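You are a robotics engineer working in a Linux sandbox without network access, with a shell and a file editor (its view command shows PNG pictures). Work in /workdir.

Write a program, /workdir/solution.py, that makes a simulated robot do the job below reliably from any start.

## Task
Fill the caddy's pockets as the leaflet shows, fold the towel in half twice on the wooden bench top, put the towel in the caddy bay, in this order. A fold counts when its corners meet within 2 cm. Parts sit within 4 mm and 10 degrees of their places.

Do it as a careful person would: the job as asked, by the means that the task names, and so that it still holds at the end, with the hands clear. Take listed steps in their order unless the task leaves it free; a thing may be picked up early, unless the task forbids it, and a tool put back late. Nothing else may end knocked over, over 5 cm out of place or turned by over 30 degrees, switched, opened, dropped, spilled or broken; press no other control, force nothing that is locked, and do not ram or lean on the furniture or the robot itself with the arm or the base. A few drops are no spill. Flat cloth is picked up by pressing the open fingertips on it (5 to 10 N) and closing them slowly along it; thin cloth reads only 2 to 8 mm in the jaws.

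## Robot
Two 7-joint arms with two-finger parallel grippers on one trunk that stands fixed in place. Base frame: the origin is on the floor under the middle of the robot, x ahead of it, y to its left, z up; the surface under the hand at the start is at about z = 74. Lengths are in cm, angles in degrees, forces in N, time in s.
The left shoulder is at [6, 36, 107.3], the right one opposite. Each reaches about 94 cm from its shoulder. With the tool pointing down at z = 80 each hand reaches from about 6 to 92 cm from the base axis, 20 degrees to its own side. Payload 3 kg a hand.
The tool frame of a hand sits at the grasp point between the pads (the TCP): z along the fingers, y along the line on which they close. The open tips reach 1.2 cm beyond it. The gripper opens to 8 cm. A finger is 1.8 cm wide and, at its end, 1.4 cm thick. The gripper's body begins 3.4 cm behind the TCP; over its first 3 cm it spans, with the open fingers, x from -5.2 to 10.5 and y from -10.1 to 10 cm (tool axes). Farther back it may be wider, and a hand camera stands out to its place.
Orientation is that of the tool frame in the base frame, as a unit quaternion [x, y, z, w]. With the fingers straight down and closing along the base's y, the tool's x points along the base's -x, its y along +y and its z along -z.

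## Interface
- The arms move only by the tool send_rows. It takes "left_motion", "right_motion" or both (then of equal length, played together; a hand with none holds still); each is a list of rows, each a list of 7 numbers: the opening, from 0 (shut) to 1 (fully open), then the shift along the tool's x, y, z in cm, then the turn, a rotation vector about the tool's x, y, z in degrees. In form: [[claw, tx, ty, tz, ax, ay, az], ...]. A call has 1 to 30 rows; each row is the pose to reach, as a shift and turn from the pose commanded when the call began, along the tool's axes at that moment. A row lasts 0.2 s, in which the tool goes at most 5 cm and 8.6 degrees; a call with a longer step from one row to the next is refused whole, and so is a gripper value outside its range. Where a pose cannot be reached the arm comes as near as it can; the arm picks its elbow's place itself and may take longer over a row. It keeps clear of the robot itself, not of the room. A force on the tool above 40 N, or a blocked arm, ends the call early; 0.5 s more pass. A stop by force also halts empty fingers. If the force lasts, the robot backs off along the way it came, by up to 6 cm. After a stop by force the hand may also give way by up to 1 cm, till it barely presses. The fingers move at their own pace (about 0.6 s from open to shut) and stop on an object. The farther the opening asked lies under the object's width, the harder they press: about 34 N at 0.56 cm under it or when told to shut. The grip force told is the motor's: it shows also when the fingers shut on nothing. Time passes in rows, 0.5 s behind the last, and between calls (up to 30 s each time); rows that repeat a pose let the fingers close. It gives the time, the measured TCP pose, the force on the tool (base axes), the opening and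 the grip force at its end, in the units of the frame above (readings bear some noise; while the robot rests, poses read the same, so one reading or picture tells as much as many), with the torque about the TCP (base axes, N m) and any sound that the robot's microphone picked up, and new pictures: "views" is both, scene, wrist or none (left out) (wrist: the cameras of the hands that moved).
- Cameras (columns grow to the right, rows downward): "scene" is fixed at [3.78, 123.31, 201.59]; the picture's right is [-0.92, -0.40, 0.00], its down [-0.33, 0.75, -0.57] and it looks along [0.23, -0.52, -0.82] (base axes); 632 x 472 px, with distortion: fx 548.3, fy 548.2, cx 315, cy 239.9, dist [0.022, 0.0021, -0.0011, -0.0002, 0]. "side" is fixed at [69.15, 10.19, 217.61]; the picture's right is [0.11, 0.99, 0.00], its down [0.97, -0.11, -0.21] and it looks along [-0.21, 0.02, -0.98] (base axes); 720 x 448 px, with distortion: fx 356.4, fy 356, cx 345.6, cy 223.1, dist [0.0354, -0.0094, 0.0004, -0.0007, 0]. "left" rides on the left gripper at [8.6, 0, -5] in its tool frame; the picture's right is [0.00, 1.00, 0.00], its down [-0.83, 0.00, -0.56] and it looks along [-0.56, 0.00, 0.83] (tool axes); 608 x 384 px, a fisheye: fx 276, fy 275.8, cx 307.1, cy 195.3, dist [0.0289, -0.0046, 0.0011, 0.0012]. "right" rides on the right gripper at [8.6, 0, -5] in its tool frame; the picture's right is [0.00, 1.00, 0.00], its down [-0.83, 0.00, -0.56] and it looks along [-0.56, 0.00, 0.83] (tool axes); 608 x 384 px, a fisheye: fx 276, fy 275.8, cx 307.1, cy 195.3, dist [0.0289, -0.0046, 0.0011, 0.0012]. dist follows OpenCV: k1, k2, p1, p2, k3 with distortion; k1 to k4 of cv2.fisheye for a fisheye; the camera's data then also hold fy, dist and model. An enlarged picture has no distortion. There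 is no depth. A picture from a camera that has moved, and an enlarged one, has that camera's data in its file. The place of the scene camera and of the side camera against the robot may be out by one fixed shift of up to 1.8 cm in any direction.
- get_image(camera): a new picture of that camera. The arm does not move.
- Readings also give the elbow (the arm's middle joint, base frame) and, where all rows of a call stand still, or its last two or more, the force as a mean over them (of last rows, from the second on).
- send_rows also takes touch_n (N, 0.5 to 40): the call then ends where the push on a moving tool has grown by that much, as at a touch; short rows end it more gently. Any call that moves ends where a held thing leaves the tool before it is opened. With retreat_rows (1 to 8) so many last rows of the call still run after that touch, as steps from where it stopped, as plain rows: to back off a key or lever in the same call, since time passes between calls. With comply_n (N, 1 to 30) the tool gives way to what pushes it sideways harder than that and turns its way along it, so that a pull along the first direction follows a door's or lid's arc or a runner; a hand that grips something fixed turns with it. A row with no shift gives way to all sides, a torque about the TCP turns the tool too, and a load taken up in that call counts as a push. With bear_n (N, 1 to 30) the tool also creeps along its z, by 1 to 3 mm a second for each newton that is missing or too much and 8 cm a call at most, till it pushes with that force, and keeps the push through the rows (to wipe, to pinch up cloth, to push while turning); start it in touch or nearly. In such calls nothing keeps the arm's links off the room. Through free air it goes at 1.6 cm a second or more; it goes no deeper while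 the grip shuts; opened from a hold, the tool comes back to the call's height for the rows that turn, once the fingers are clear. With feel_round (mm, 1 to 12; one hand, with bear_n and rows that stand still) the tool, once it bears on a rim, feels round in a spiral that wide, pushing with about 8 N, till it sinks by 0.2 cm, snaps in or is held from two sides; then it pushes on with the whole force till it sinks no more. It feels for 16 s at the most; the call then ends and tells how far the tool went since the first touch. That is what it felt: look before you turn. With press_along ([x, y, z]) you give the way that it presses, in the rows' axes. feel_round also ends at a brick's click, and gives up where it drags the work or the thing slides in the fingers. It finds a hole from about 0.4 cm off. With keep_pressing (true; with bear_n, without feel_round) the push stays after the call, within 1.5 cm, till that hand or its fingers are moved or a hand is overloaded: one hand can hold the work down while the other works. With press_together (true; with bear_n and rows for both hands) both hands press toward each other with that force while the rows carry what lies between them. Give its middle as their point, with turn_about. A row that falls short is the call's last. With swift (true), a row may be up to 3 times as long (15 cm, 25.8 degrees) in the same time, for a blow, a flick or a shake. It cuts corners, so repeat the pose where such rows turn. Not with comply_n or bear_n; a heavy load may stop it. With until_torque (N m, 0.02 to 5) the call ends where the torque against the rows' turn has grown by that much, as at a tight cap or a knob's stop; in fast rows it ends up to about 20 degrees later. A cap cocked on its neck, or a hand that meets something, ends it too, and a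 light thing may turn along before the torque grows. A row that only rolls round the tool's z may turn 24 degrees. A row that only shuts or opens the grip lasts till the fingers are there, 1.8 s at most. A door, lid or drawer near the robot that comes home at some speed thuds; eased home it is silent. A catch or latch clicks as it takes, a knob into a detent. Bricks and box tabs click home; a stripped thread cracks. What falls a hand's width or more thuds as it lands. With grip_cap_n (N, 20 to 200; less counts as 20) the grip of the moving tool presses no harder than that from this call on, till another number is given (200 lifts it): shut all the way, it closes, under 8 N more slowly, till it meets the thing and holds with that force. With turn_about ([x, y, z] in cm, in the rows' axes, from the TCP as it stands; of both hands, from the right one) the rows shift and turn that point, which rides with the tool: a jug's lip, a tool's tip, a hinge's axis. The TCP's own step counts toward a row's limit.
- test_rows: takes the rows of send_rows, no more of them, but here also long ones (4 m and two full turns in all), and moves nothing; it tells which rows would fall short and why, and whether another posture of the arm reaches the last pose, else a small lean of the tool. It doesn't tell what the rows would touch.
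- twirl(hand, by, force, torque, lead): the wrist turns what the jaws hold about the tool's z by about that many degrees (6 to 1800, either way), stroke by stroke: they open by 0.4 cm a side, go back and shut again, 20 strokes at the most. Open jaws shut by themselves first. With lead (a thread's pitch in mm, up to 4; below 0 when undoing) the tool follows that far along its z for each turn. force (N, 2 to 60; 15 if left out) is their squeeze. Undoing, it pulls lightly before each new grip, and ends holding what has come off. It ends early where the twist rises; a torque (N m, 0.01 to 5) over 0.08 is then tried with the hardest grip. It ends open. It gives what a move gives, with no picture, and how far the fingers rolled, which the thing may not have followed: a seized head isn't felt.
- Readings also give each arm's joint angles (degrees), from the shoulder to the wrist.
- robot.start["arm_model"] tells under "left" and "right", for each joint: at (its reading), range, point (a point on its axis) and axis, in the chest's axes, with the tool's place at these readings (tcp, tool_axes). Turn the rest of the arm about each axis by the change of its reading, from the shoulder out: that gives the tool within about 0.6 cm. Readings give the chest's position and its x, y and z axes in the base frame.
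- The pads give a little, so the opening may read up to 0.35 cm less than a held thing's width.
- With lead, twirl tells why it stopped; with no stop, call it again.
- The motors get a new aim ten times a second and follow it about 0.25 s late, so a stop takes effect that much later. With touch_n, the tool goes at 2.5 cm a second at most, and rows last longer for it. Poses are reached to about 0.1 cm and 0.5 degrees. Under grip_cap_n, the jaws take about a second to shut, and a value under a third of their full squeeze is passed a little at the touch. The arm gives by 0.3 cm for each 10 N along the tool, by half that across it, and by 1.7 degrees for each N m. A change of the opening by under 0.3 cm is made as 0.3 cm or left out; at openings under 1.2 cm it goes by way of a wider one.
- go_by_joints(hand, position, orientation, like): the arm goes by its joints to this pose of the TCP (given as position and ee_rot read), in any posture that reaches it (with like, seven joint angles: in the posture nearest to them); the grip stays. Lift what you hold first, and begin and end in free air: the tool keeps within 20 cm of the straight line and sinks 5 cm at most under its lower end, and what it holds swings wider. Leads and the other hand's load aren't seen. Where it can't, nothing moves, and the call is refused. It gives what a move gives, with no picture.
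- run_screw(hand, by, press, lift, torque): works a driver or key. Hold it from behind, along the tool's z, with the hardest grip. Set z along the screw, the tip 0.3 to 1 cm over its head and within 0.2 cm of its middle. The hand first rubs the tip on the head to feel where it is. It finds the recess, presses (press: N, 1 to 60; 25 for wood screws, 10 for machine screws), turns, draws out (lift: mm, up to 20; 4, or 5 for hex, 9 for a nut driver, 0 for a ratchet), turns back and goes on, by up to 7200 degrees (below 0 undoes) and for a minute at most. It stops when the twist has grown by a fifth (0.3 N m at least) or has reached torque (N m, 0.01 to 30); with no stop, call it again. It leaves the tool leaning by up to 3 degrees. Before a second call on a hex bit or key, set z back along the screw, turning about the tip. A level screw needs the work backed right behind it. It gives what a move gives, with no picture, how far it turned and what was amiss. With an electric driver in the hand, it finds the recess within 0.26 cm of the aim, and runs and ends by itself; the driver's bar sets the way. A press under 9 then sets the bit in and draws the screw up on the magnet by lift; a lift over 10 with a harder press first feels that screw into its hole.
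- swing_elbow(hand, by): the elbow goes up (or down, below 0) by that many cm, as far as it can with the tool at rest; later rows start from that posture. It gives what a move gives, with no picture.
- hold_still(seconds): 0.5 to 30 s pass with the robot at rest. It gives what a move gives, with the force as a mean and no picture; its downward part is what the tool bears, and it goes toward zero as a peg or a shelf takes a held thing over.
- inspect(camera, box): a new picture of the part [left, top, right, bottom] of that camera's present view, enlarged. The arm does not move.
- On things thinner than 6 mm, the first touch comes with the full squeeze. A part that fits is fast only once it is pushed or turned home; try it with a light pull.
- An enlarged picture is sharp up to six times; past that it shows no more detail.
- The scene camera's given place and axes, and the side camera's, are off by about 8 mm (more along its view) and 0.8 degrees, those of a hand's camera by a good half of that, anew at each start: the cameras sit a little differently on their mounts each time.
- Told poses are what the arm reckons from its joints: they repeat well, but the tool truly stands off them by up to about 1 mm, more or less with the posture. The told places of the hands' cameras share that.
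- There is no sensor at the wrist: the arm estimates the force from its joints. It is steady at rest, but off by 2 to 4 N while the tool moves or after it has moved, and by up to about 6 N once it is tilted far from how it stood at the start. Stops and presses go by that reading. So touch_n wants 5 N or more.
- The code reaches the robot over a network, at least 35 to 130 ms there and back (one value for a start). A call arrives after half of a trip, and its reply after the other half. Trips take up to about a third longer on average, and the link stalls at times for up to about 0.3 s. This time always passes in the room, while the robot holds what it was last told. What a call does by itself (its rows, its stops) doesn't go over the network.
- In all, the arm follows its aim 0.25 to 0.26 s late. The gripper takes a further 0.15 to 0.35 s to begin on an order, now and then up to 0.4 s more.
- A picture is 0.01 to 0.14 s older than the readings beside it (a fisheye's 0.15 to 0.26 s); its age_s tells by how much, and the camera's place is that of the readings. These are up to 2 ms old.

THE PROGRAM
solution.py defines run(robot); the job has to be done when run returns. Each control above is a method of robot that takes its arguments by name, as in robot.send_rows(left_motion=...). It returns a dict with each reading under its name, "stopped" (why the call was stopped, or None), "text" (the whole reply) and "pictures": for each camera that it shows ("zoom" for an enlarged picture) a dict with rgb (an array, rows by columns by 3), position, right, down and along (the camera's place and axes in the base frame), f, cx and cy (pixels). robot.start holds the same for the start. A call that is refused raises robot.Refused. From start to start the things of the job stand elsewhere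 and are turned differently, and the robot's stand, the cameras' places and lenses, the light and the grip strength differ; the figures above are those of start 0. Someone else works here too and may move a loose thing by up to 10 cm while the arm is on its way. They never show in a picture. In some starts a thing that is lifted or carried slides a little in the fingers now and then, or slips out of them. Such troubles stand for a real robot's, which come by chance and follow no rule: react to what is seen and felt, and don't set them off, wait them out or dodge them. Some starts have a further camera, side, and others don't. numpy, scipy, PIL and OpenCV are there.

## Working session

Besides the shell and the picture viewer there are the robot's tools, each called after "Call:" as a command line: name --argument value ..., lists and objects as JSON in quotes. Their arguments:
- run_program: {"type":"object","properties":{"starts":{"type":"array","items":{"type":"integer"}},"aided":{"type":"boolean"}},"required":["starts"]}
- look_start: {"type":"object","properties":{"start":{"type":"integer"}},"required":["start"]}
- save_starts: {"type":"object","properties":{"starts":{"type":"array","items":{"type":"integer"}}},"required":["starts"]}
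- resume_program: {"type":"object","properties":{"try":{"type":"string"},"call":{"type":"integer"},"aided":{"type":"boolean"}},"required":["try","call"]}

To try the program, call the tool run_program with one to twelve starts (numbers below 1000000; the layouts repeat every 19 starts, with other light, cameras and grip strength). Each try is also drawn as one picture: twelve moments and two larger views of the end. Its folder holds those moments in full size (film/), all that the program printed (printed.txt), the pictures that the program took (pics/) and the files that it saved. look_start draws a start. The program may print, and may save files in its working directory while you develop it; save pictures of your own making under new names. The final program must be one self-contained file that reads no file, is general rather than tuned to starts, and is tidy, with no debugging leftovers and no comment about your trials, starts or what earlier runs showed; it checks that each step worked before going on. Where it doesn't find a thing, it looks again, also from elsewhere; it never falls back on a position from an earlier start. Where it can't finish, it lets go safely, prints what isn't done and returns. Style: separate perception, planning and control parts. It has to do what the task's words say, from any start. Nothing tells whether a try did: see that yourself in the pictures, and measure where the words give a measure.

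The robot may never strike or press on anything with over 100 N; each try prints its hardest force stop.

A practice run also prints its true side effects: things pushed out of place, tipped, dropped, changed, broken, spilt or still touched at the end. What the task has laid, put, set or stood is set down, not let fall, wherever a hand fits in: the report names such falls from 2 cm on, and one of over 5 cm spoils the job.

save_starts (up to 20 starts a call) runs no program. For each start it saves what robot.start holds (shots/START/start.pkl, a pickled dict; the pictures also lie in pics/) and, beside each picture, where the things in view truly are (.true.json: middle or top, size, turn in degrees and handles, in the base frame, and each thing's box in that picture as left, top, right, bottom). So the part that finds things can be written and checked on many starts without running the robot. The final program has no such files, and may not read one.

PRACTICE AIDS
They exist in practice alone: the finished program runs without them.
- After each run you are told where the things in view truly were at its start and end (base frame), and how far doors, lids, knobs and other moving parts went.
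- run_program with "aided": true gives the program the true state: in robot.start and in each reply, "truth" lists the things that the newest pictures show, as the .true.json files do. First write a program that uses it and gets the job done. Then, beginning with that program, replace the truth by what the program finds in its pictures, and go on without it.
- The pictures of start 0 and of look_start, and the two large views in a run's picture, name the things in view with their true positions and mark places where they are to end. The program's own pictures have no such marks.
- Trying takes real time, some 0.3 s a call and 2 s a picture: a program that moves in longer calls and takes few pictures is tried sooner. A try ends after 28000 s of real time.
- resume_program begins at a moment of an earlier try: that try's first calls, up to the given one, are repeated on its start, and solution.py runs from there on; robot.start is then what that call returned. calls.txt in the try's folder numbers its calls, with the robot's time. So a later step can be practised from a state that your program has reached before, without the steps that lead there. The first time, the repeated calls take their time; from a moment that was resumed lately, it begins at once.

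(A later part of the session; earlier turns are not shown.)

Call:
run_program --starts '[0]' --aided true

```text
start 0: the program ran to its end; ended at 9 s after 9 calls; force stops 0; side effects: none; picture: runs/002_start0/film.png
truly, at the start (base frame, cm): spare servo middle [42.7, -13.2, 77.2], turned -90.0 degrees; grease pot middle [53.1, -10.1, 77.6], turned -118.0 degrees; fuse case middle [38.1, -13.2, 77.3], turned -90.0 degrees; spare motor middle [47.7, -13.2, 78.5], turned -90.0 degrees; purple cell middle [62.9, -11.0, 78.6], turned -90.0 degrees; purple cell middle [62.9, -15.4, 78.6], turned -90.0 degrees; battery pack middle [54.4, -23.1, 75.0], turned -175.0 degrees; towel middle [50.5, 39.5, 76.1], its own corners [[55.9, 37.6, 74.1], [53.2, 50.4, 75.6], [51.2, 48.2, 74.1], [39.9, 30.4, 74.1]], 25% lying open; wooden bench top top [67.5, 37.0, 74.0], turned 90.0 degrees; caddy bay top [50.5, 13.0, 74.6], turned -90.0 degrees; processor module middle [57.1, -52.8, 76.4], turned -90.0 degrees; cube relay middle [62.7, -57.3, 76.9], turned -90.0 degrees; cube relay middle [62.7, -51.1, 76.9], turned -90.0 degrees; module board middle [65.5, -57.3, 75.0], turned -90.0 degrees; driver module middle [68.3, -57.3, 76.6], turned -90.0 degrees; driver module middle [68.3, -51.3, 76.6], turned -90.0 degrees
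truly, at the end (base frame, cm): spare servo middle [42.7, -13.2, 77.2], turned -90.0 degrees; grease pot middle [53.1, -10.1, 77.6], turned -118.0 degrees; fuse case middle [38.1, -13.2, 77.3], turned -90.0 degrees; spare motor middle [47.7, -13.2, 78.5], turned -90.0 degrees; purple cell middle [62.9, -11.0, 78.6], turned -90.0 degrees; purple cell middle [62.9, -15.4, 78.6], turned -90.0 degrees; battery pack middle [54.4, -23.1, 75.0], turned -175.0 degrees; towel middle [50.5, 39.5, 76.1], its own corners [[55.9, 37.6, 74.1], [53.2, 50.4, 75.6], [51.2, 48.2, 74.1], [39.9, 30.4, 74.1]], 25% lying open; wooden bench top top [67.5, 37.0, 74.0], turned 90.0 degrees; caddy bay top [50.5, 13.0, 74.6], turned -90.0 degrees; spares board middle [50.5, -13.2, 75.2], turned -90.0 degrees; pit caddy middle [50.5, 9.0, 75.5], turned -90.0 degrees; pit kit leaflet middle [80.0, 23.4, 87.3], turned -94.0 degrees
: (608, 608, 3)}
1.1 {'position': array([ 69.15,  10.19, 217.61]), 'right': array([0.1085, 0.9941, 0.    ]), 'down': array([ 0.9717, -0.1061, -0.2111]), 'along': array([-0.2099,  0.0229, -0.9775]), 'f': 1980.8, 'cx': 141.8, 'cy': -311.6, 'age_s': 0.024, 'rgb': (450, 720, 3)}
1.49599289894104 taken
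{'stopped': None, 'text': 'right hand would fall short: row 1 (row 1: joint 7 at its end (1 is at the shoulder); short by 0.0 cm and 40.0 degrees; another posture of the arm reaches the last pose)', 'right hand would fall short': 'row 1 (row 1: joint 7 at its end (1 is at the shoulder); short by 0.0 cm and 40.0 degrees; another posture of the arm reaches the last pose)', 'truth': [{'name': 'spare servo', 'centre': [42.7, -13.2, 77.2], 'size': [5.4, 2.0, 4.2], 'yaw': -90.0, 'tilt': 0, 'foot_top_z': [75.1, 79.3]}, {'name': 'grease pot', 'centre': [53.1, -10.1, 77.6], 'size': [3.2, 3.2, 5.0], 'yaw': -118.0, 'tilt': 0, 'foot_top_z': [75.1, 80.1]}, {'name': 'fuse case', 'centre': [38.1, -13.2, 77.3], 'size': [4.5, 2.3, 4.4], 'yaw': -90.0, 'tilt': 0, 'foot_top_z': [75.1, 79.5]}, {'name': 'spare motor', 'centre': [47.7, -13.2, 78.5], 'size': [3.6, 3.6, 6.8], 'yaw': -90.0, 'tilt': 0, 'foot_top_z': [75.1, 81.9]}, {'name': 'purple cell', 'centre': [62.9, -11.0, 78.6], 'size': [2.1, 2.1, 7.0], 'yaw': -90.0, 'tilt': 0, 'foot_top_z': [75.1, 82.1]}, {'name': 'purple cell', 'centre': [62.9, -15.4, 78.6], 'size': [2.1, 2.1, 7.0], 'yaw': -90.0, 'tilt': 0, 'foot_top_z': [75.1, 82.1]}, {'name': 'battery pack', 'centre': [54.4, -23.1, 75.0], 'size': [5.6, 2.0, 7.2], 'yaw': -175.0, 'tilt': 90, 'foot_top_z': [74.0, 76.0]}, {'name': 'towel', 'centre': [50.5, 39.5, 76.1], 'corners': [[40.3, 40.3, 76.7], [43.1, 29.8, 74.1], [59.7, 38.9, 75.8], [53.2, 50.4, 75.6]], 'top_z': 81.2, 'own_corners': [[55.9, 37.6, 74.1], [53.2, 50.4, 75.6], [51.2, 48.2, 74.1], [39.9, 30.4, 74.1]], 'lies_open': 0.25}, {'name': 'wooden bench top', 'top': [67.5, 37.0, 74.0], 'size': [118.0, 72.0], 'yaw': 90.0}, {'name': 'caddy bay', 'top': [50.5, 13.0, 74.6], 'size': [19.6, 29.8], 'yaw': -90.0}, {'name': 'spares board', 'centre':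 [50.5, -13.2, 75.2], 'size': [9.0, 29.6, 2.5], 'yaw': -90.0, 'tilt': 0, 'foot_top_z': [74.0, 76.5]}, {'name': 'pit caddy', 'centre': [50.5, 9.0, 75.5], 'size': [28.4, 30.6, 3.0], 'yaw': -90.0, 'tilt': 0, 'foot_top_z': [74.0, 77.0]}, {'name': 'pit kit leaflet', 'centre': [80.0, 23.4, 87.3], 'size': [42.0, 19.3, 26.5], 'yaw': -94.0, 'tilt': 0, 'foot_top_z': [74.0, 100.5]}], 'pictures': {}}
```

```bash
cd /workdir; ls -R runs/002_start0 | head -60; cut -c1-600 runs/002_start0/printed.txt; cat runs/002_start0/calls.txt | cut -c1-200
```

```text
runs/002_start0:
calls.txt
film
film.png
pics
printed.txt
solution.py

runs/002_start0/film:
00_0s.png
01_0s.png
02_7s.png
03_7s.png
04_7s.png
05_7s.png
06_8s.png
07_8s.png
08_8s.png
09_8s.png
10_9s.png
11_9s.png

runs/002_start0/pics:
000_left.json
000_left.png
000_right.json
000_right.png
000_scene.json
000_scene.png
000_side.json
000_side.png
001_left.json
001_left.png
002_zoom.json
002_zoom.png
003_left.json
003_left.png
006_right.json
006_right.png
006_scene.json
006_scene.png
007_zoom.json
007_zoom.png
008_zoom.json
008_zoom.png
009_right.json
009_right.png
['Refused', 'start'] /workdir/runs/002_start0
3 rows 5.2 s real 2.0 None [54.99, 18.09, 111.98] [7.8, -11.7, 12.5, 126.8, -0.9, 55.2, 20.7]
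time_s: 2.0
left_position: [54.99, 18.09, 111.98]
left_ee_rot: [-0.001, 0.996, -0.002, 0.088]
left_wrist_force: [-1.1, -1.1, -0.3]
left_moment: [0.06, -0.14, 0.19]
left_width: 7.99
left_grip_force: 0.1
left_joint angles: [7.8, -11.7, 12.5, 126.8, -0.9, 55.2, 20.7]
left_elbow: [7.18, 33.99, 139.9]
right_position: [41.37, -58.63, 98.11]
right_ee_rot: [0.0, 1.0, 0.0, 0.0]
right_wrist_force: [0.9, 0.5, 0.3]
right_moment: [-0.02, 0.02, 0.01]
right_width: 7.99
right_grip_force: 0.0
right_joint angles: [-29.9, -14.5, -2.7, 149.2, -0.9, 45.3, -31.9]
right_elbow: [5.89, -36.41, 140.01]
left joints allow a turn about the tool's z of: [230.0, -100.0]
chest position: [-0.01, 0.0, 107.3]
chest axes: [[1.0, 0.0, 0.0], [0.0, 1.0, 0.0], [0.0, 0.0, 1.0]]
dict_keys(['stopped', 'text', 'time_s', 'left_position', 'left_ee_rot', 'left_wrist_force', 'left_moment', 'left_width', 'left_grip_force', 'left_joint angles', 'left_elbow', 'right_position', 'right_ee_rot', 'right_wrist_force', 'right_moment', 'right_width', 'right_grip_force', 'right_joint angles', 'right_elbow', "left joints allow a turn about the tool's z of", 'chest position', 'chest axes', 'truth', 'pictures'])
1.6 {'position': array([ 45.66,  18.1 , 115.44]), 'right': array([-0.002 ,  1.    , -0.0042]), 'down': array([0.7163, 0.0044, 0.6978]), 'along': array([ 0.6978, -0.0016, -0.7163]), 'f': 406.1, 'cx': 309.2, 'cy': 172.4, 'age_s': 0.217, 'rgb': (608, 608, 3)}
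1.47 times; it has an f, cx and cy of its own
5 rows 4.1 s real 4.0 None [50.0, 35.02, 108.13] [1.3, -19.0, 0.1, 137.4, -0.2, 61.6, 1.3]
11 rows 3.7 s real 6.8 None [50.05, -12.97, 107.99] [-6.1, -10.5, 32.3, 127.3, 6.2, 62.0, 22.9]
4 rows 5.2 s real 8.4 None [62.06, -9.97, 98.03] [-1.6, 39.4, 31.6, 78.9, -5.5, 93.3, 29.4]
1.7 {'position': array([ 57.13, -10.07, 106.67]), 'right': array([-0.0021,  1.    ,  0.0035]), 'down': array([0.9973, 0.0018, 0.0725]), 'along': array([ 0.0725,  0.0036, -0.9973]), 'f': 480.6, 'cx': 319.5, 'cy': 316.9, 'age_s': 0.195, 'rgb': (608, 608, 3)}
1.1 {'position': array([ 69.15,  10.19, 217.61]), 'right': array([0.1085, 0.9941, 0.    ]), 'down': array([ 0.9717, -0.1061, -0.2111]), 'along': array([-0.2099,  0.0229, -0.9775]), 'f': 1980.8, 'cx': 141.8, 'cy': -311.6, 'age_s': 0.024, 'rgb': (450, 720, 3)}
1.49599289894104 taken
{'stopped': None, 'text': 'right hand would fall short: row 1 (row 1: joint 7 at its end (1 is at the shoulder); short by 0.0 cm and 40.0 degrees; another posture of the arm reaches the last pose)', 'right hand would fall short': 'row 1 (row 1: joint 7 at its end (1 is at the shoulder); short by 0.0 cm and 40.0 degrees; another posture of the arm reaches the last pose)', 'truth': [{'name': 'spare servo', 'centre': [42.7, -13.2, 77.2], 'size': [5.4, 2.0, 4.2], 'yaw': -90.0, 'tilt': 0, 'foot_top_z': [75.1, 79.3]}, {'name': 'grease pot', 'centre': [53.1, -10.1, 77.6], 'size': [3.2, 3.2, 5.0], 'ya
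1 2.0 s send_rows
2 2.2 s inspect
3 4.0 s send_rows
4 6.8 s send_rows
5 8.4 s send_rows
6 8.6 s inspect
7 8.7 s inspect
8 8.9 s get_image
9 9.1 s test_rows
```

View /workdir/runs/002_start0/film.png

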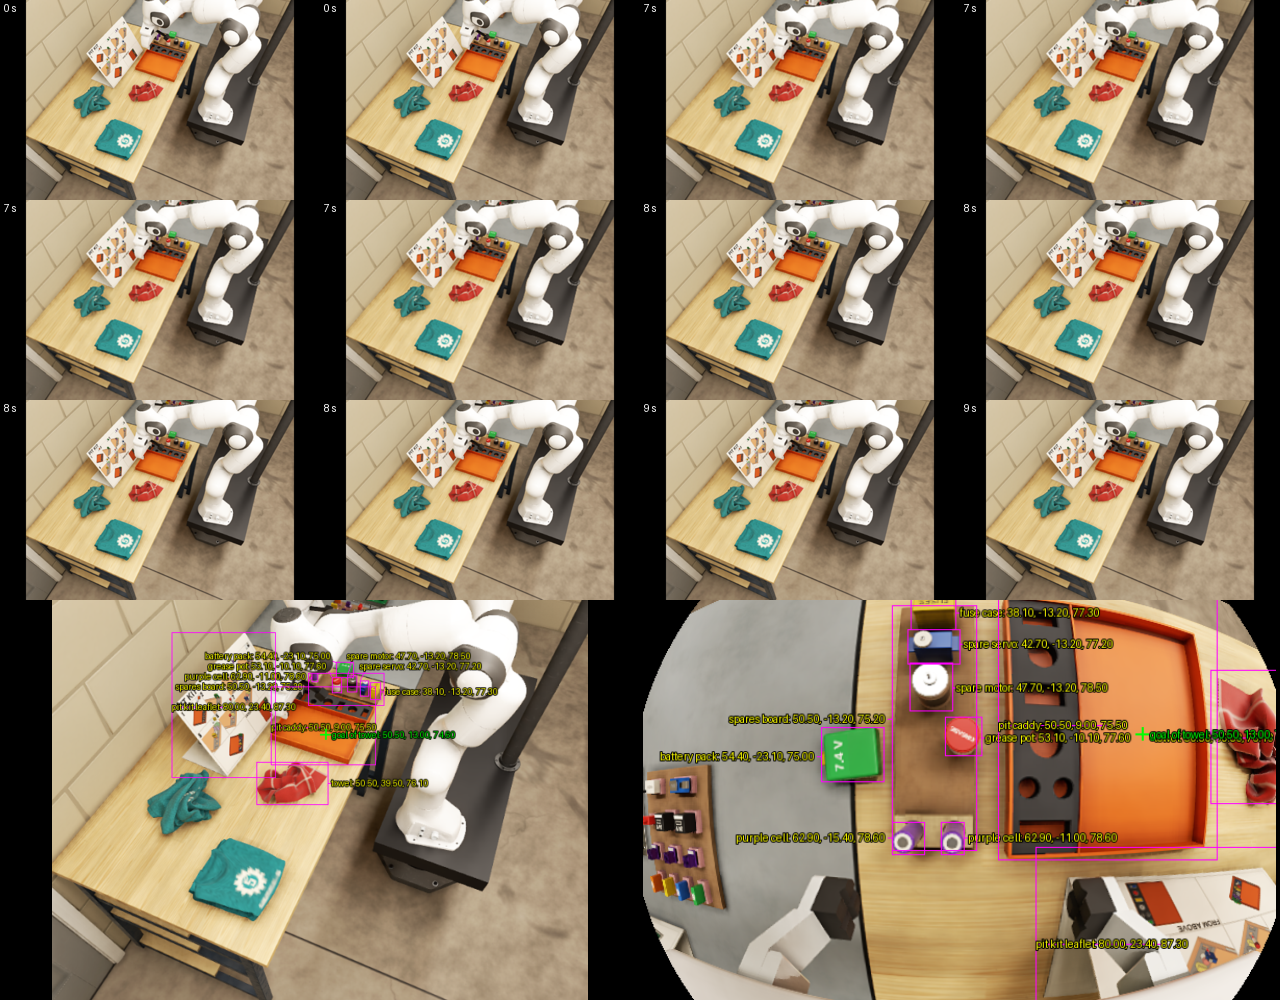

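```bash
cd /workdir; python3 -c "
from PIL import Image
a=Image.open('runs/002_start0/pics/002_zoom.png').rotate(180);b=Image.open('runs/002_start0/pics/007_zoom.png');c=Image.open('runs/002_start0/pics/008_zoom.png').rotate(180)
M=Image.new('RGB',(608*2+720,608));M.paste(a,(0,0));M.paste(b,(608,0));M.paste(c,(1216,0));M.save('v/a.png')"
```

```text
(no output)
```

View /workdir/v/a.png

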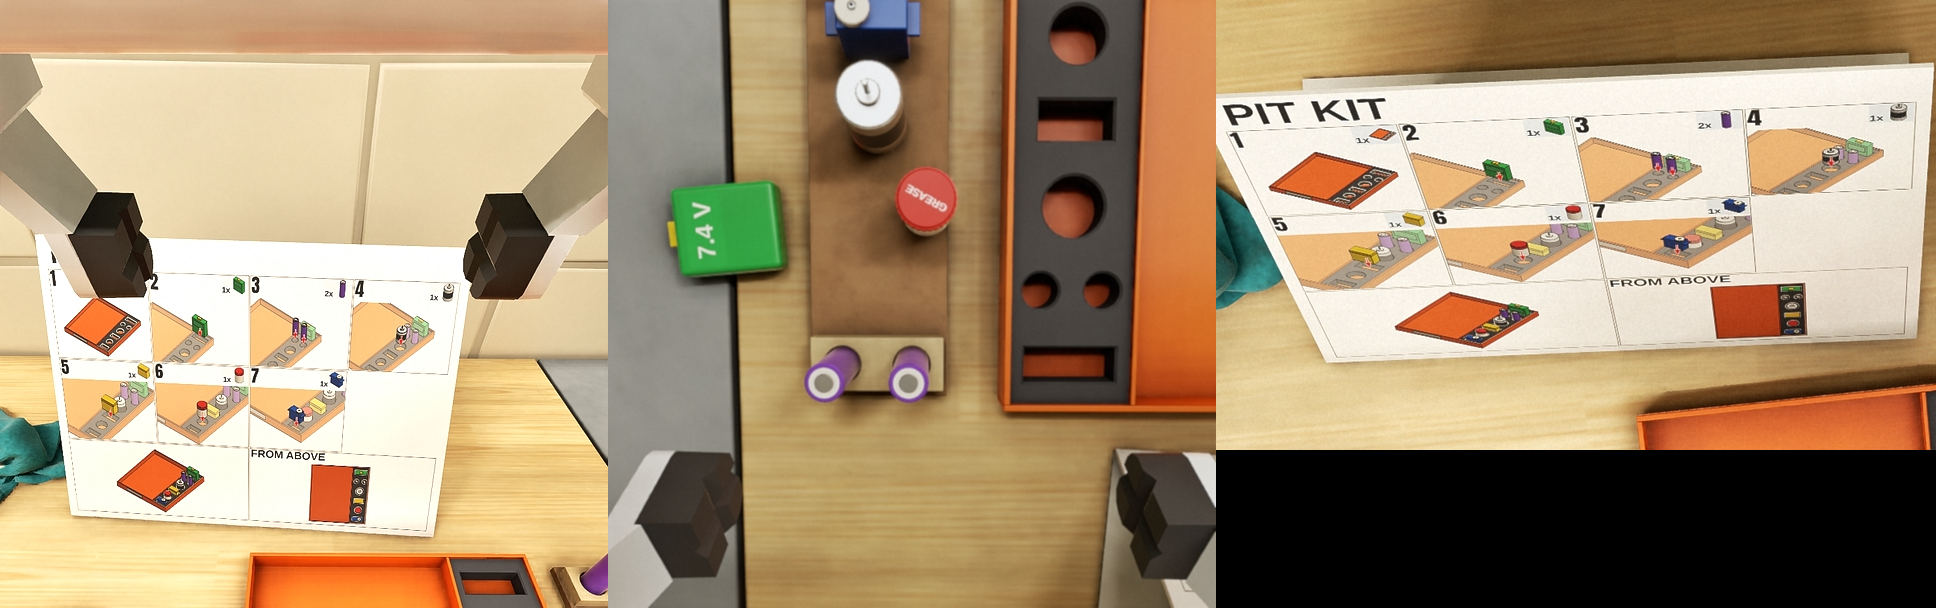

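```bash
cd /workdir; cat > ex.py <<'E'
import numpy as np, pickle, time, os, sys
from scipy.spatial.transform import Rotation as Rot
from PIL import Image
DOWN=Rot.from_quat([0,1,0,0])
def ry(a): return Rot.from_euler('y',a,degrees=True)
def rz(a): return Rot.from_euler('z',a,degrees=True)
def rx(a): return Rot.from_euler('x',a,degrees=True)
class X:
    def __init__(s,robot): s.robot=robot; s.r=robot.start
    def pose(s,h): return np.array(s.r[h+'_position'],float),Rot.from_quat(s.r[h+'_ee_rot'])
    def move(s,h,p,R,g=1.0,v=4.5,**k):
        p0,R0=s.pose(h); d=R0.inv().apply(np.array(p)-p0); rv=(R0.inv()*R).as_rotvec(degrees=True)
        n=int(max(np.linalg.norm(d)/v,np.linalg.norm(rv)/8,1))+1
        rows=[[g,*(d*i/n),*(rv*i/n)] for i in range(1,n+1)]
        t=time.time()
        r=s.robot.send_rows(**{h+'_motion':[list(map(float,x)) for x in rows]},**k); s.r=r
        print(n,'rows',round(time.time()-t,1),'s real',r['time_s'],r['stopped'],r[h+'_position'],r[h+'_wrist_force'],r[h+'_width'],r[h+'_joint angles'])
        return r
    def zoom(s,c,b):
        return s.robot.inspect(camera=c,box=[int(round(x)) for x in b])['pictures']['zoom']
    def zoom_at(s,h,P,half):
        p,R=s.pose(h); c=p+R.apply([8.6,0,-5]); d=R.inv().apply(np.array(P)-c)
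        x=d[1];y=-.829*d[0]-.559*d[2];z=-.559*d[0]+.829*d[2]
        r=np.hypot(x,y); th=np.arctan2(r,z); u=307+276*th*x/r; v=195+276*th*y/r
        return s.zoom(h,[max(u-half,0),max(v-half,0),min(u+half,607),min(v+half,383)])
E
cat > solution.py <<'E'
import sys; sys.path.insert(0,'/workdir')
from ex import *
def run(robot):
    x=X(robot)
    x.move('left',[58,18,100],ry(-25)*DOWN)
    for P in [[73,12,78],[73,32,78],[79,18,87],[79,28,87],[79,38,87],[84,28,94],[84,18,94]]: x.zoom_at('left',P,35)
    x.move('left',[50,30,100],DOWN)
    x.move('right',[45,-45,100],DOWN)
    x.move('right',[45,-30,92],rz(90)*DOWN)
    x.zoom_at('right',[43,-13,78],55); x.zoom_at('right',[56,-15,78],55)
    x.move('right',[45,-10,100],rz(90)*DOWN)
    x.move('right',[45,-5,100],rz(90)*rx(0)*ry(-50)*DOWN)
    x.zoom_at('right',[50,30,103],60)
    x.move('left',[50,30,100],rz(90)*DOWN)
    x.zoom_at('right',[50,30,103],60)
    x.move('left',[50,30,100],rz(90)*DOWN,g=0)
    x.move('left',[50,30,100],DOWN,g=0)
    x.zoom_at('right',[50,30,103],40)
E
```

```text
(no output)
```

Call:
run_program --starts '[0]'

```text
start 0: the program ran to its end; ended at 22 s after 21 calls; force stops 0; side effects: none; picture: runs/003_start0/film.png
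truly, at the start (base frame, cm): spare servo middle [42.7, -13.2, 77.2], turned -90.0 degrees; grease pot middle [53.1, -10.1, 77.6], turned -118.0 degrees; fuse case middle [38.1, -13.2, 77.3], turned -90.0 degrees; spare motor middle [47.7, -13.2, 78.5], turned -90.0 degrees; purple cell middle [62.9, -11.0, 78.6], turned -90.0 degrees; purple cell middle [62.9, -15.4, 78.6], turned -90.0 degrees; battery pack middle [54.4, -23.1, 75.0], turned -175.0 degrees; towel middle [50.5, 39.5, 76.1], its own corners [[55.9, 37.6, 74.1], [53.2, 50.4, 75.6], [51.2, 48.2, 74.1], [39.9, 30.4, 74.1]], 25% lying open; wooden bench top top [67.5, 37.0, 74.0], turned 90.0 degrees; caddy bay top [50.5, 13.0, 74.6], turned -90.0 degrees; processor module middle [57.1, -52.8, 76.4], turned -90.0 degrees; cube relay middle [62.7, -57.3, 76.9], turned -90.0 degrees; cube relay middle [62.7, -51.1, 76.9], turned -90.0 degrees; module board middle [65.5, -57.3, 75.0], turned -90.0 degrees; driver module middle [68.3, -57.3, 76.6], turned -90.0 degrees; driver module middle [68.3, -51.3, 76.6], turned -90.0 degrees
truly, at the end (base frame, cm): spare servo middle [42.7, -13.2, 77.2], turned -90.0 degrees; grease pot middle [53.1, -10.1, 77.6], turned -118.0 degrees; fuse case middle [38.1, -13.2, 77.3], turned -90.0 degrees; spare motor middle [47.7, -13.2, 78.5], turned -90.0 degrees; purple cell middle [62.9, -11.0, 78.6], turned -90.0 degrees; purple cell middle [62.9, -15.4, 78.6], turned -90.0 degrees; battery pack middle [54.4, -23.1, 75.0], turned -175.0 degrees; towel middle [50.5, 39.5, 76.1], its own corners [[55.9, 37.6, 74.1], [53.2, 50.4, 75.6], [51.2, 48.2, 74.1], [39.9, 30.4, 74.1]], 25% lying open; wooden bench top top [67.5, 37.0, 74.0], turned 90.0 degrees; caddy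 bay top [50.5, 13.0, 74.6], turned -90.0 degrees; spares board middle [50.5, -13.2, 75.2], turned -90.0 degrees; pit caddy middle [50.5, 9.0, 75.5], turned -90.0 degrees; pit kit leaflet middle [80.0, 23.4, 87.3], turned -94.0 degrees
4 rows 2.1 s real 1.6 None [58.0, 17.99, 99.96] [-0.5, 1.0, 3.3] 7.99 [3.0, -1.5, 15.6, 139.8, -22.5, 19.4, 38.6]
4 rows 2.3 s real 4.4 None [50.04, 29.98, 100.04] [-0.7, 0.7, -0.5] 7.99 [2.0, -12.4, 5.9, 143.8, 1.5, 48.2, 6.6]
4 rows 1.9 s real 5.8 None [45.0, -45.04, 99.96] [2.4, 0.0, -0.6] 7.99 [-20.9, -20.2, 8.0, 151.3, 3.4, 48.8, -15.6]
12 rows 4.9 s real 8.9 None [45.09, -29.94, 92.13] [2.6, 0.5, -0.4] 7.99 [2.3, -10.8, 6.8, 156.5, 2.6, 34.0, -83.2]
5 rows 2.5 s real 11.7 None [45.04, -10.11, 100.02] [1.3, 0.7, -1.0] 7.99 [13.0, -8.6, 20.3, 139.1, 4.5, 49.2, -59.6]
7 rows 3.4 s real 13.7 None [44.95, -4.98, 100.01] [0.1, -0.1, 1.5] 7.99 [23.1, -7.1, 6.8, 144.7, 77.7, 43.4, -121.5]
12 rows 3.6 s real 16.9 None [50.04, 30.03, 99.97] [1.0, -0.5, 1.2] 7.99 [-7.1, -12.6, 14.6, 143.6, 4.8, 48.6, 94.2]
2 rows 1.8 s real 18.6 None [49.93, 30.0, 99.99] [0.8, 1.1, 2.2] 0.0 [-7.1, -12.7, 14.8, 143.6, 4.3, 48.9, 94.5]
12 rows 3.9 s real 21.6 None [50.07, 29.99, 100.04] [-1.4, 0.1, 1.5] 0.0 [2.3, -12.3, 5.5, 143.6, 1.5, 48.5, 6.3]
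```

```bash
cd /workdir; cat > mont.py <<'E'
import sys,glob
from PIL import Image, ImageDraw
def mont(files,out,n=3,w=600,rot=0,label=True):
    ims=[]
    for f in files:
        im=Image.open(f).convert('RGB') if isinstance(f,str) else Image.fromarray(f)
        if rot: im=im.rotate(rot,expand=True)
        im=im.resize((w,int(im.height*w/im.width)),Image.LANCZOS)
        if label and isinstance(f,str): ImageDraw.Draw(im).text((3,3),f.split('/')[-1][:-4],fill=(255,0,255),font_size=16)
        ims.append(im)
    h=max(i.height for i in ims); m=(len(ims)+n-1)//n
    M=Image.new('RGB',(w*min(n,len(ims)),h*m))
    for i,im in enumerate(ims): M.paste(im,((i%n)*w,(i//n)*h))
    M.save(out,quality=90)
if __name__=='__main__':
    mont(sys.argv[5:],sys.argv[1],int(sys.argv[2]),int(sys.argv[3]),int(sys.argv[4]))
E
ls runs/003_start0/pics/*zoom.png; python3 mont.py v/a.jpg 3 520 180 $(ls runs/003_start0/pics/*zoom.png | head -6);  python3 mont.py v/b.jpg 3 520 180 $(ls runs/003_start0/pics/*zoom.png | tail -5)
```

```text
runs/003_start0/pics/002_zoom.png
runs/003_start0/pics/003_zoom.png
runs/003_start0/pics/004_zoom.png
runs/003_start0/pics/005_zoom.png
runs/003_start0/pics/006_zoom.png
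runs/003_start0/pics/007_zoom.png
runs/003_start0/pics/008_zoom.png
runs/003_start0/pics/013_zoom.png
runs/003_start0/pics/014_zoom.png
runs/003_start0/pics/018_zoom.png
runs/003_start0/pics/021_zoom.png
runs/003_start0/pics/024_zoom.png
```

View /workdir/v/a.jpg

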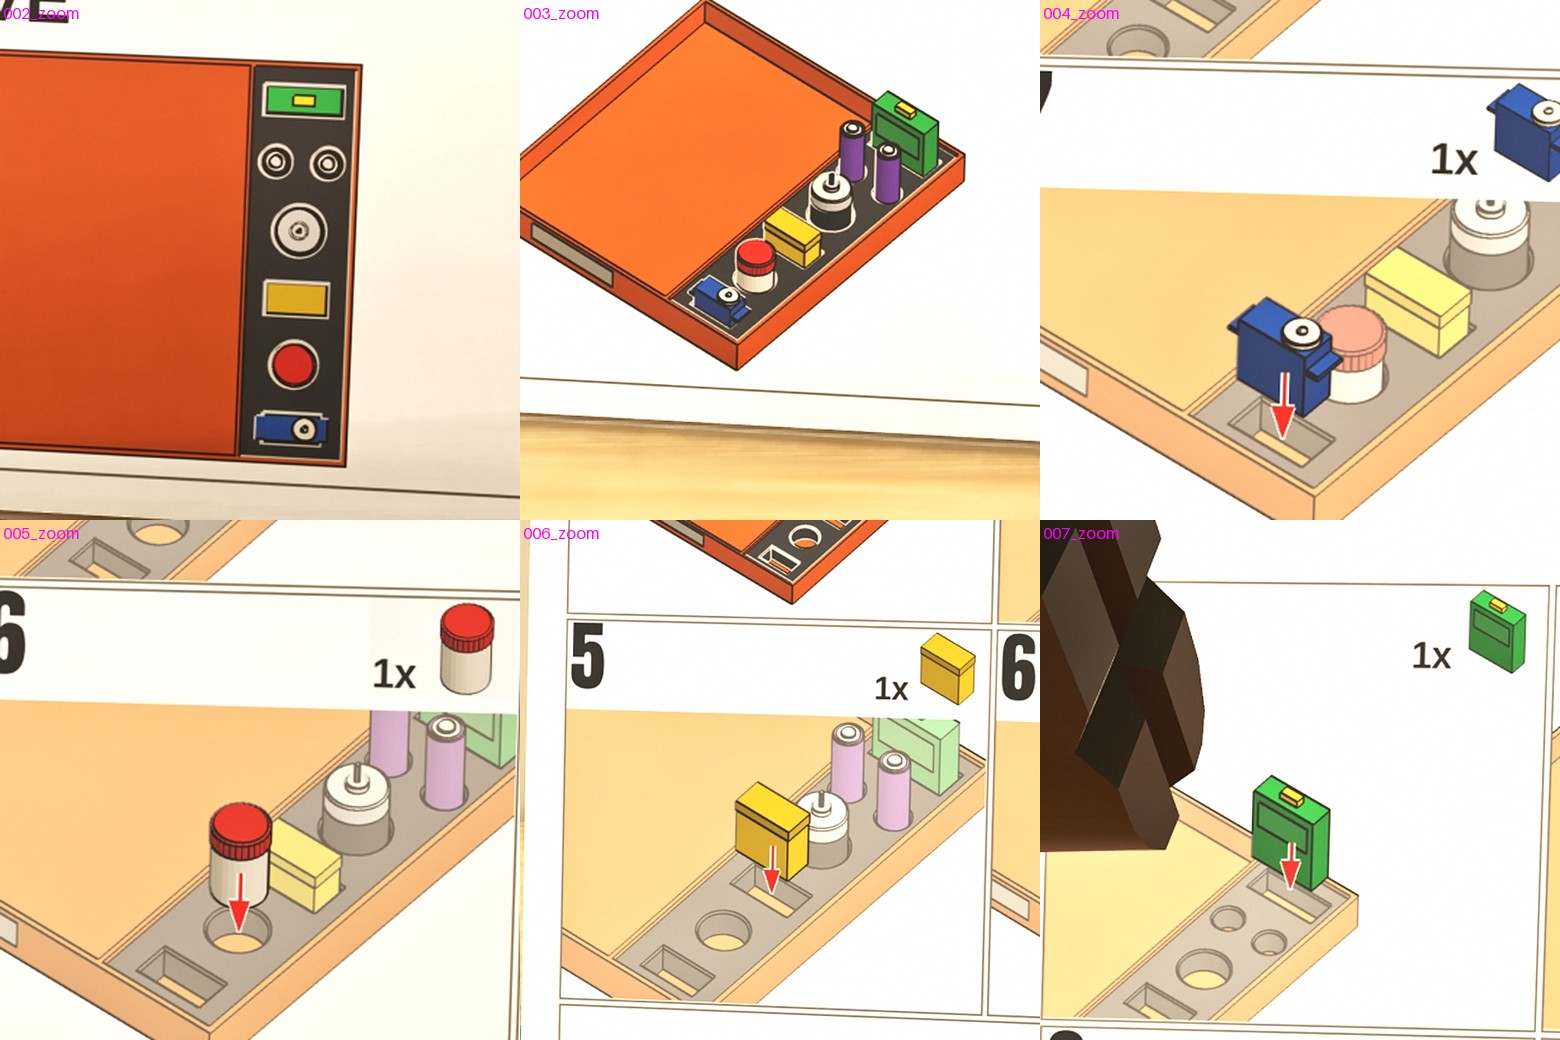

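View /workdir/v/b.jpg

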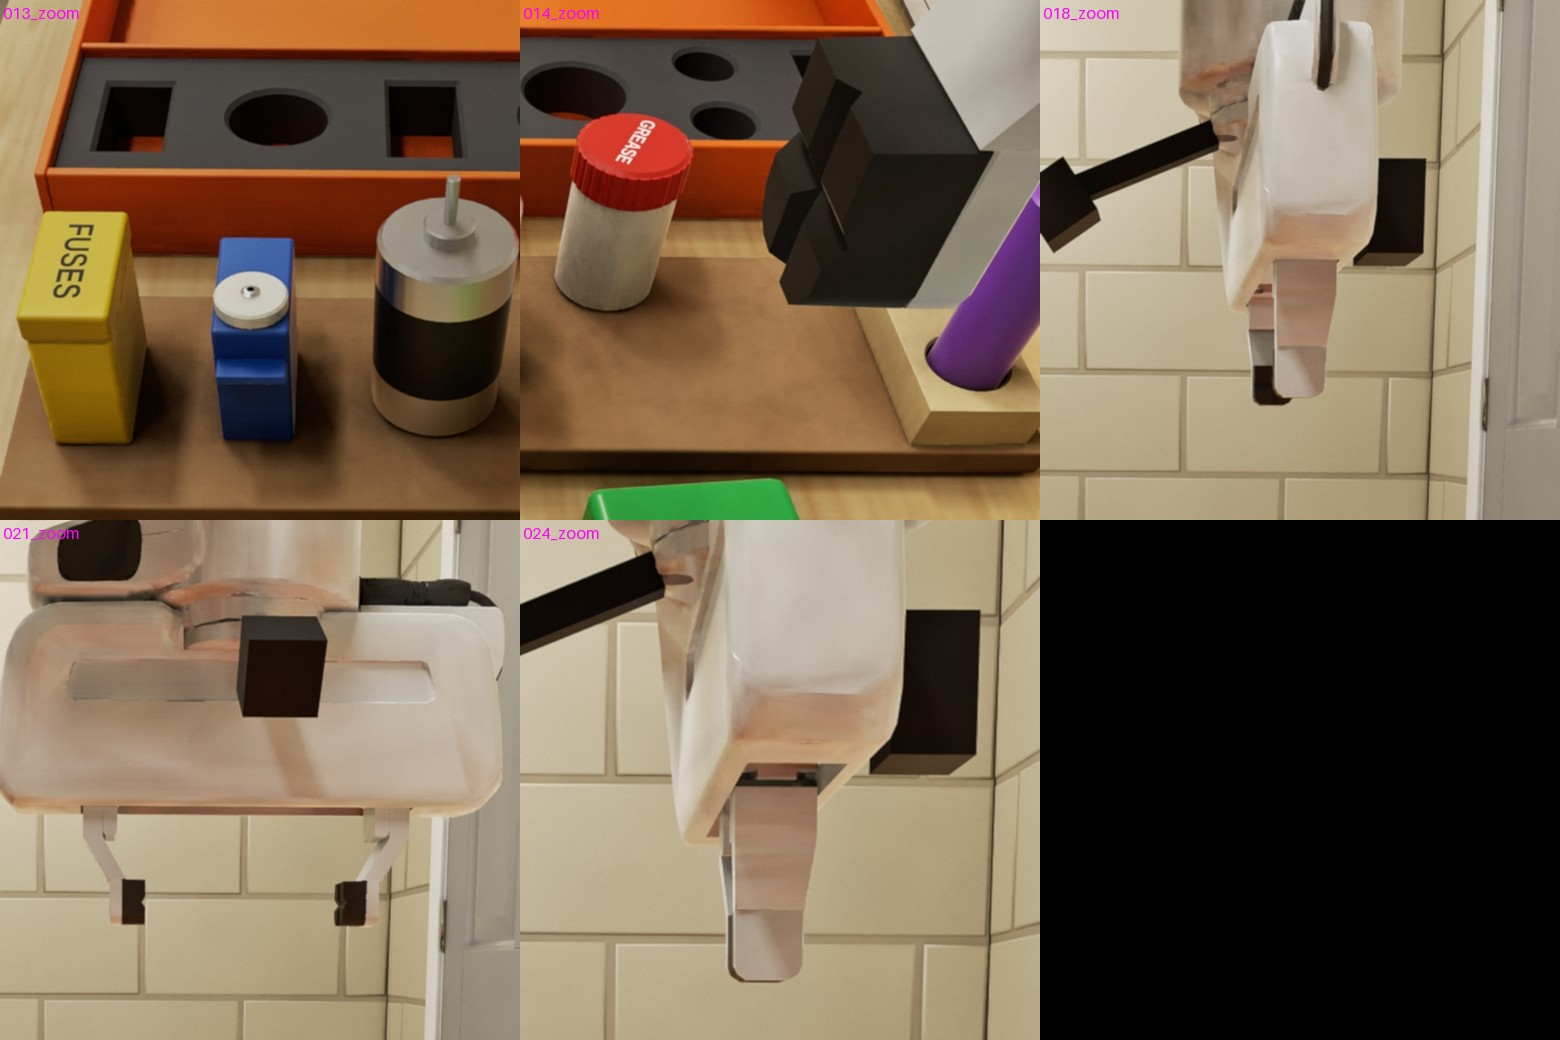

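```bash
cd /workdir
cat > solution.py <<'E'
import sys; sys.path.insert(0,'/workdir')
from ex import *
def run(robot):
    x=X(robot); print('wall',time.time()%10000)
    def towel(r): return [t for t in r['truth'] if t['name']=='towel']
    c=np.array(towel(x.r)[0]['own_corners'][3])
    x.move('right',[45,-20,105],DOWN)
    R=rz(45)*DOWN
    p=c+[2,2,0]
    x.move('left',[p[0],p[1],85],R,g=0.45,views='wrist')
    x.move('left',[p[0],p[1],76.2],R,g=0.45)
    def rows(m,**k):
        t=time.time(); r=robot.send_rows(left_motion=m,**k); x.r=r
        print(round(time.time()-t,1),r['time_s'],r['stopped'],r['left_position'],r['left_wrist_force'],r['left_width'],r['left_grip_force']); return r
    r=rows([[0.45,0,0,0,0,0,0]]*6,bear_n=7,views='wrist'); print(r['text'][:1500])
    r=rows([[0.45*(1-i/8),0,0,0,0,0,0] for i in range(1,9)]+[[0,0,0,0,0,0,0]]*3,bear_n=7,views='wrist')
    x.move('left',[p[0],p[1],80],R,g=0,v=2,views='wrist')
    r=x.move('left',[45,40,100],R,g=0,v=2,views='both');print(towel(r))
    r=x.move('left',[45,40,125],R,g=0,v=3,views='both');print(towel(r))
    x.move('right',[45,-5,100],rz(90)*ry(-50)*DOWN)
    r=robot.get_image(camera='scene');print(towel(r))
    x.zoom_at('right',[45,40,102],130)
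    print('wall',time.time()%10000)
E
```

```text
(no output)
```

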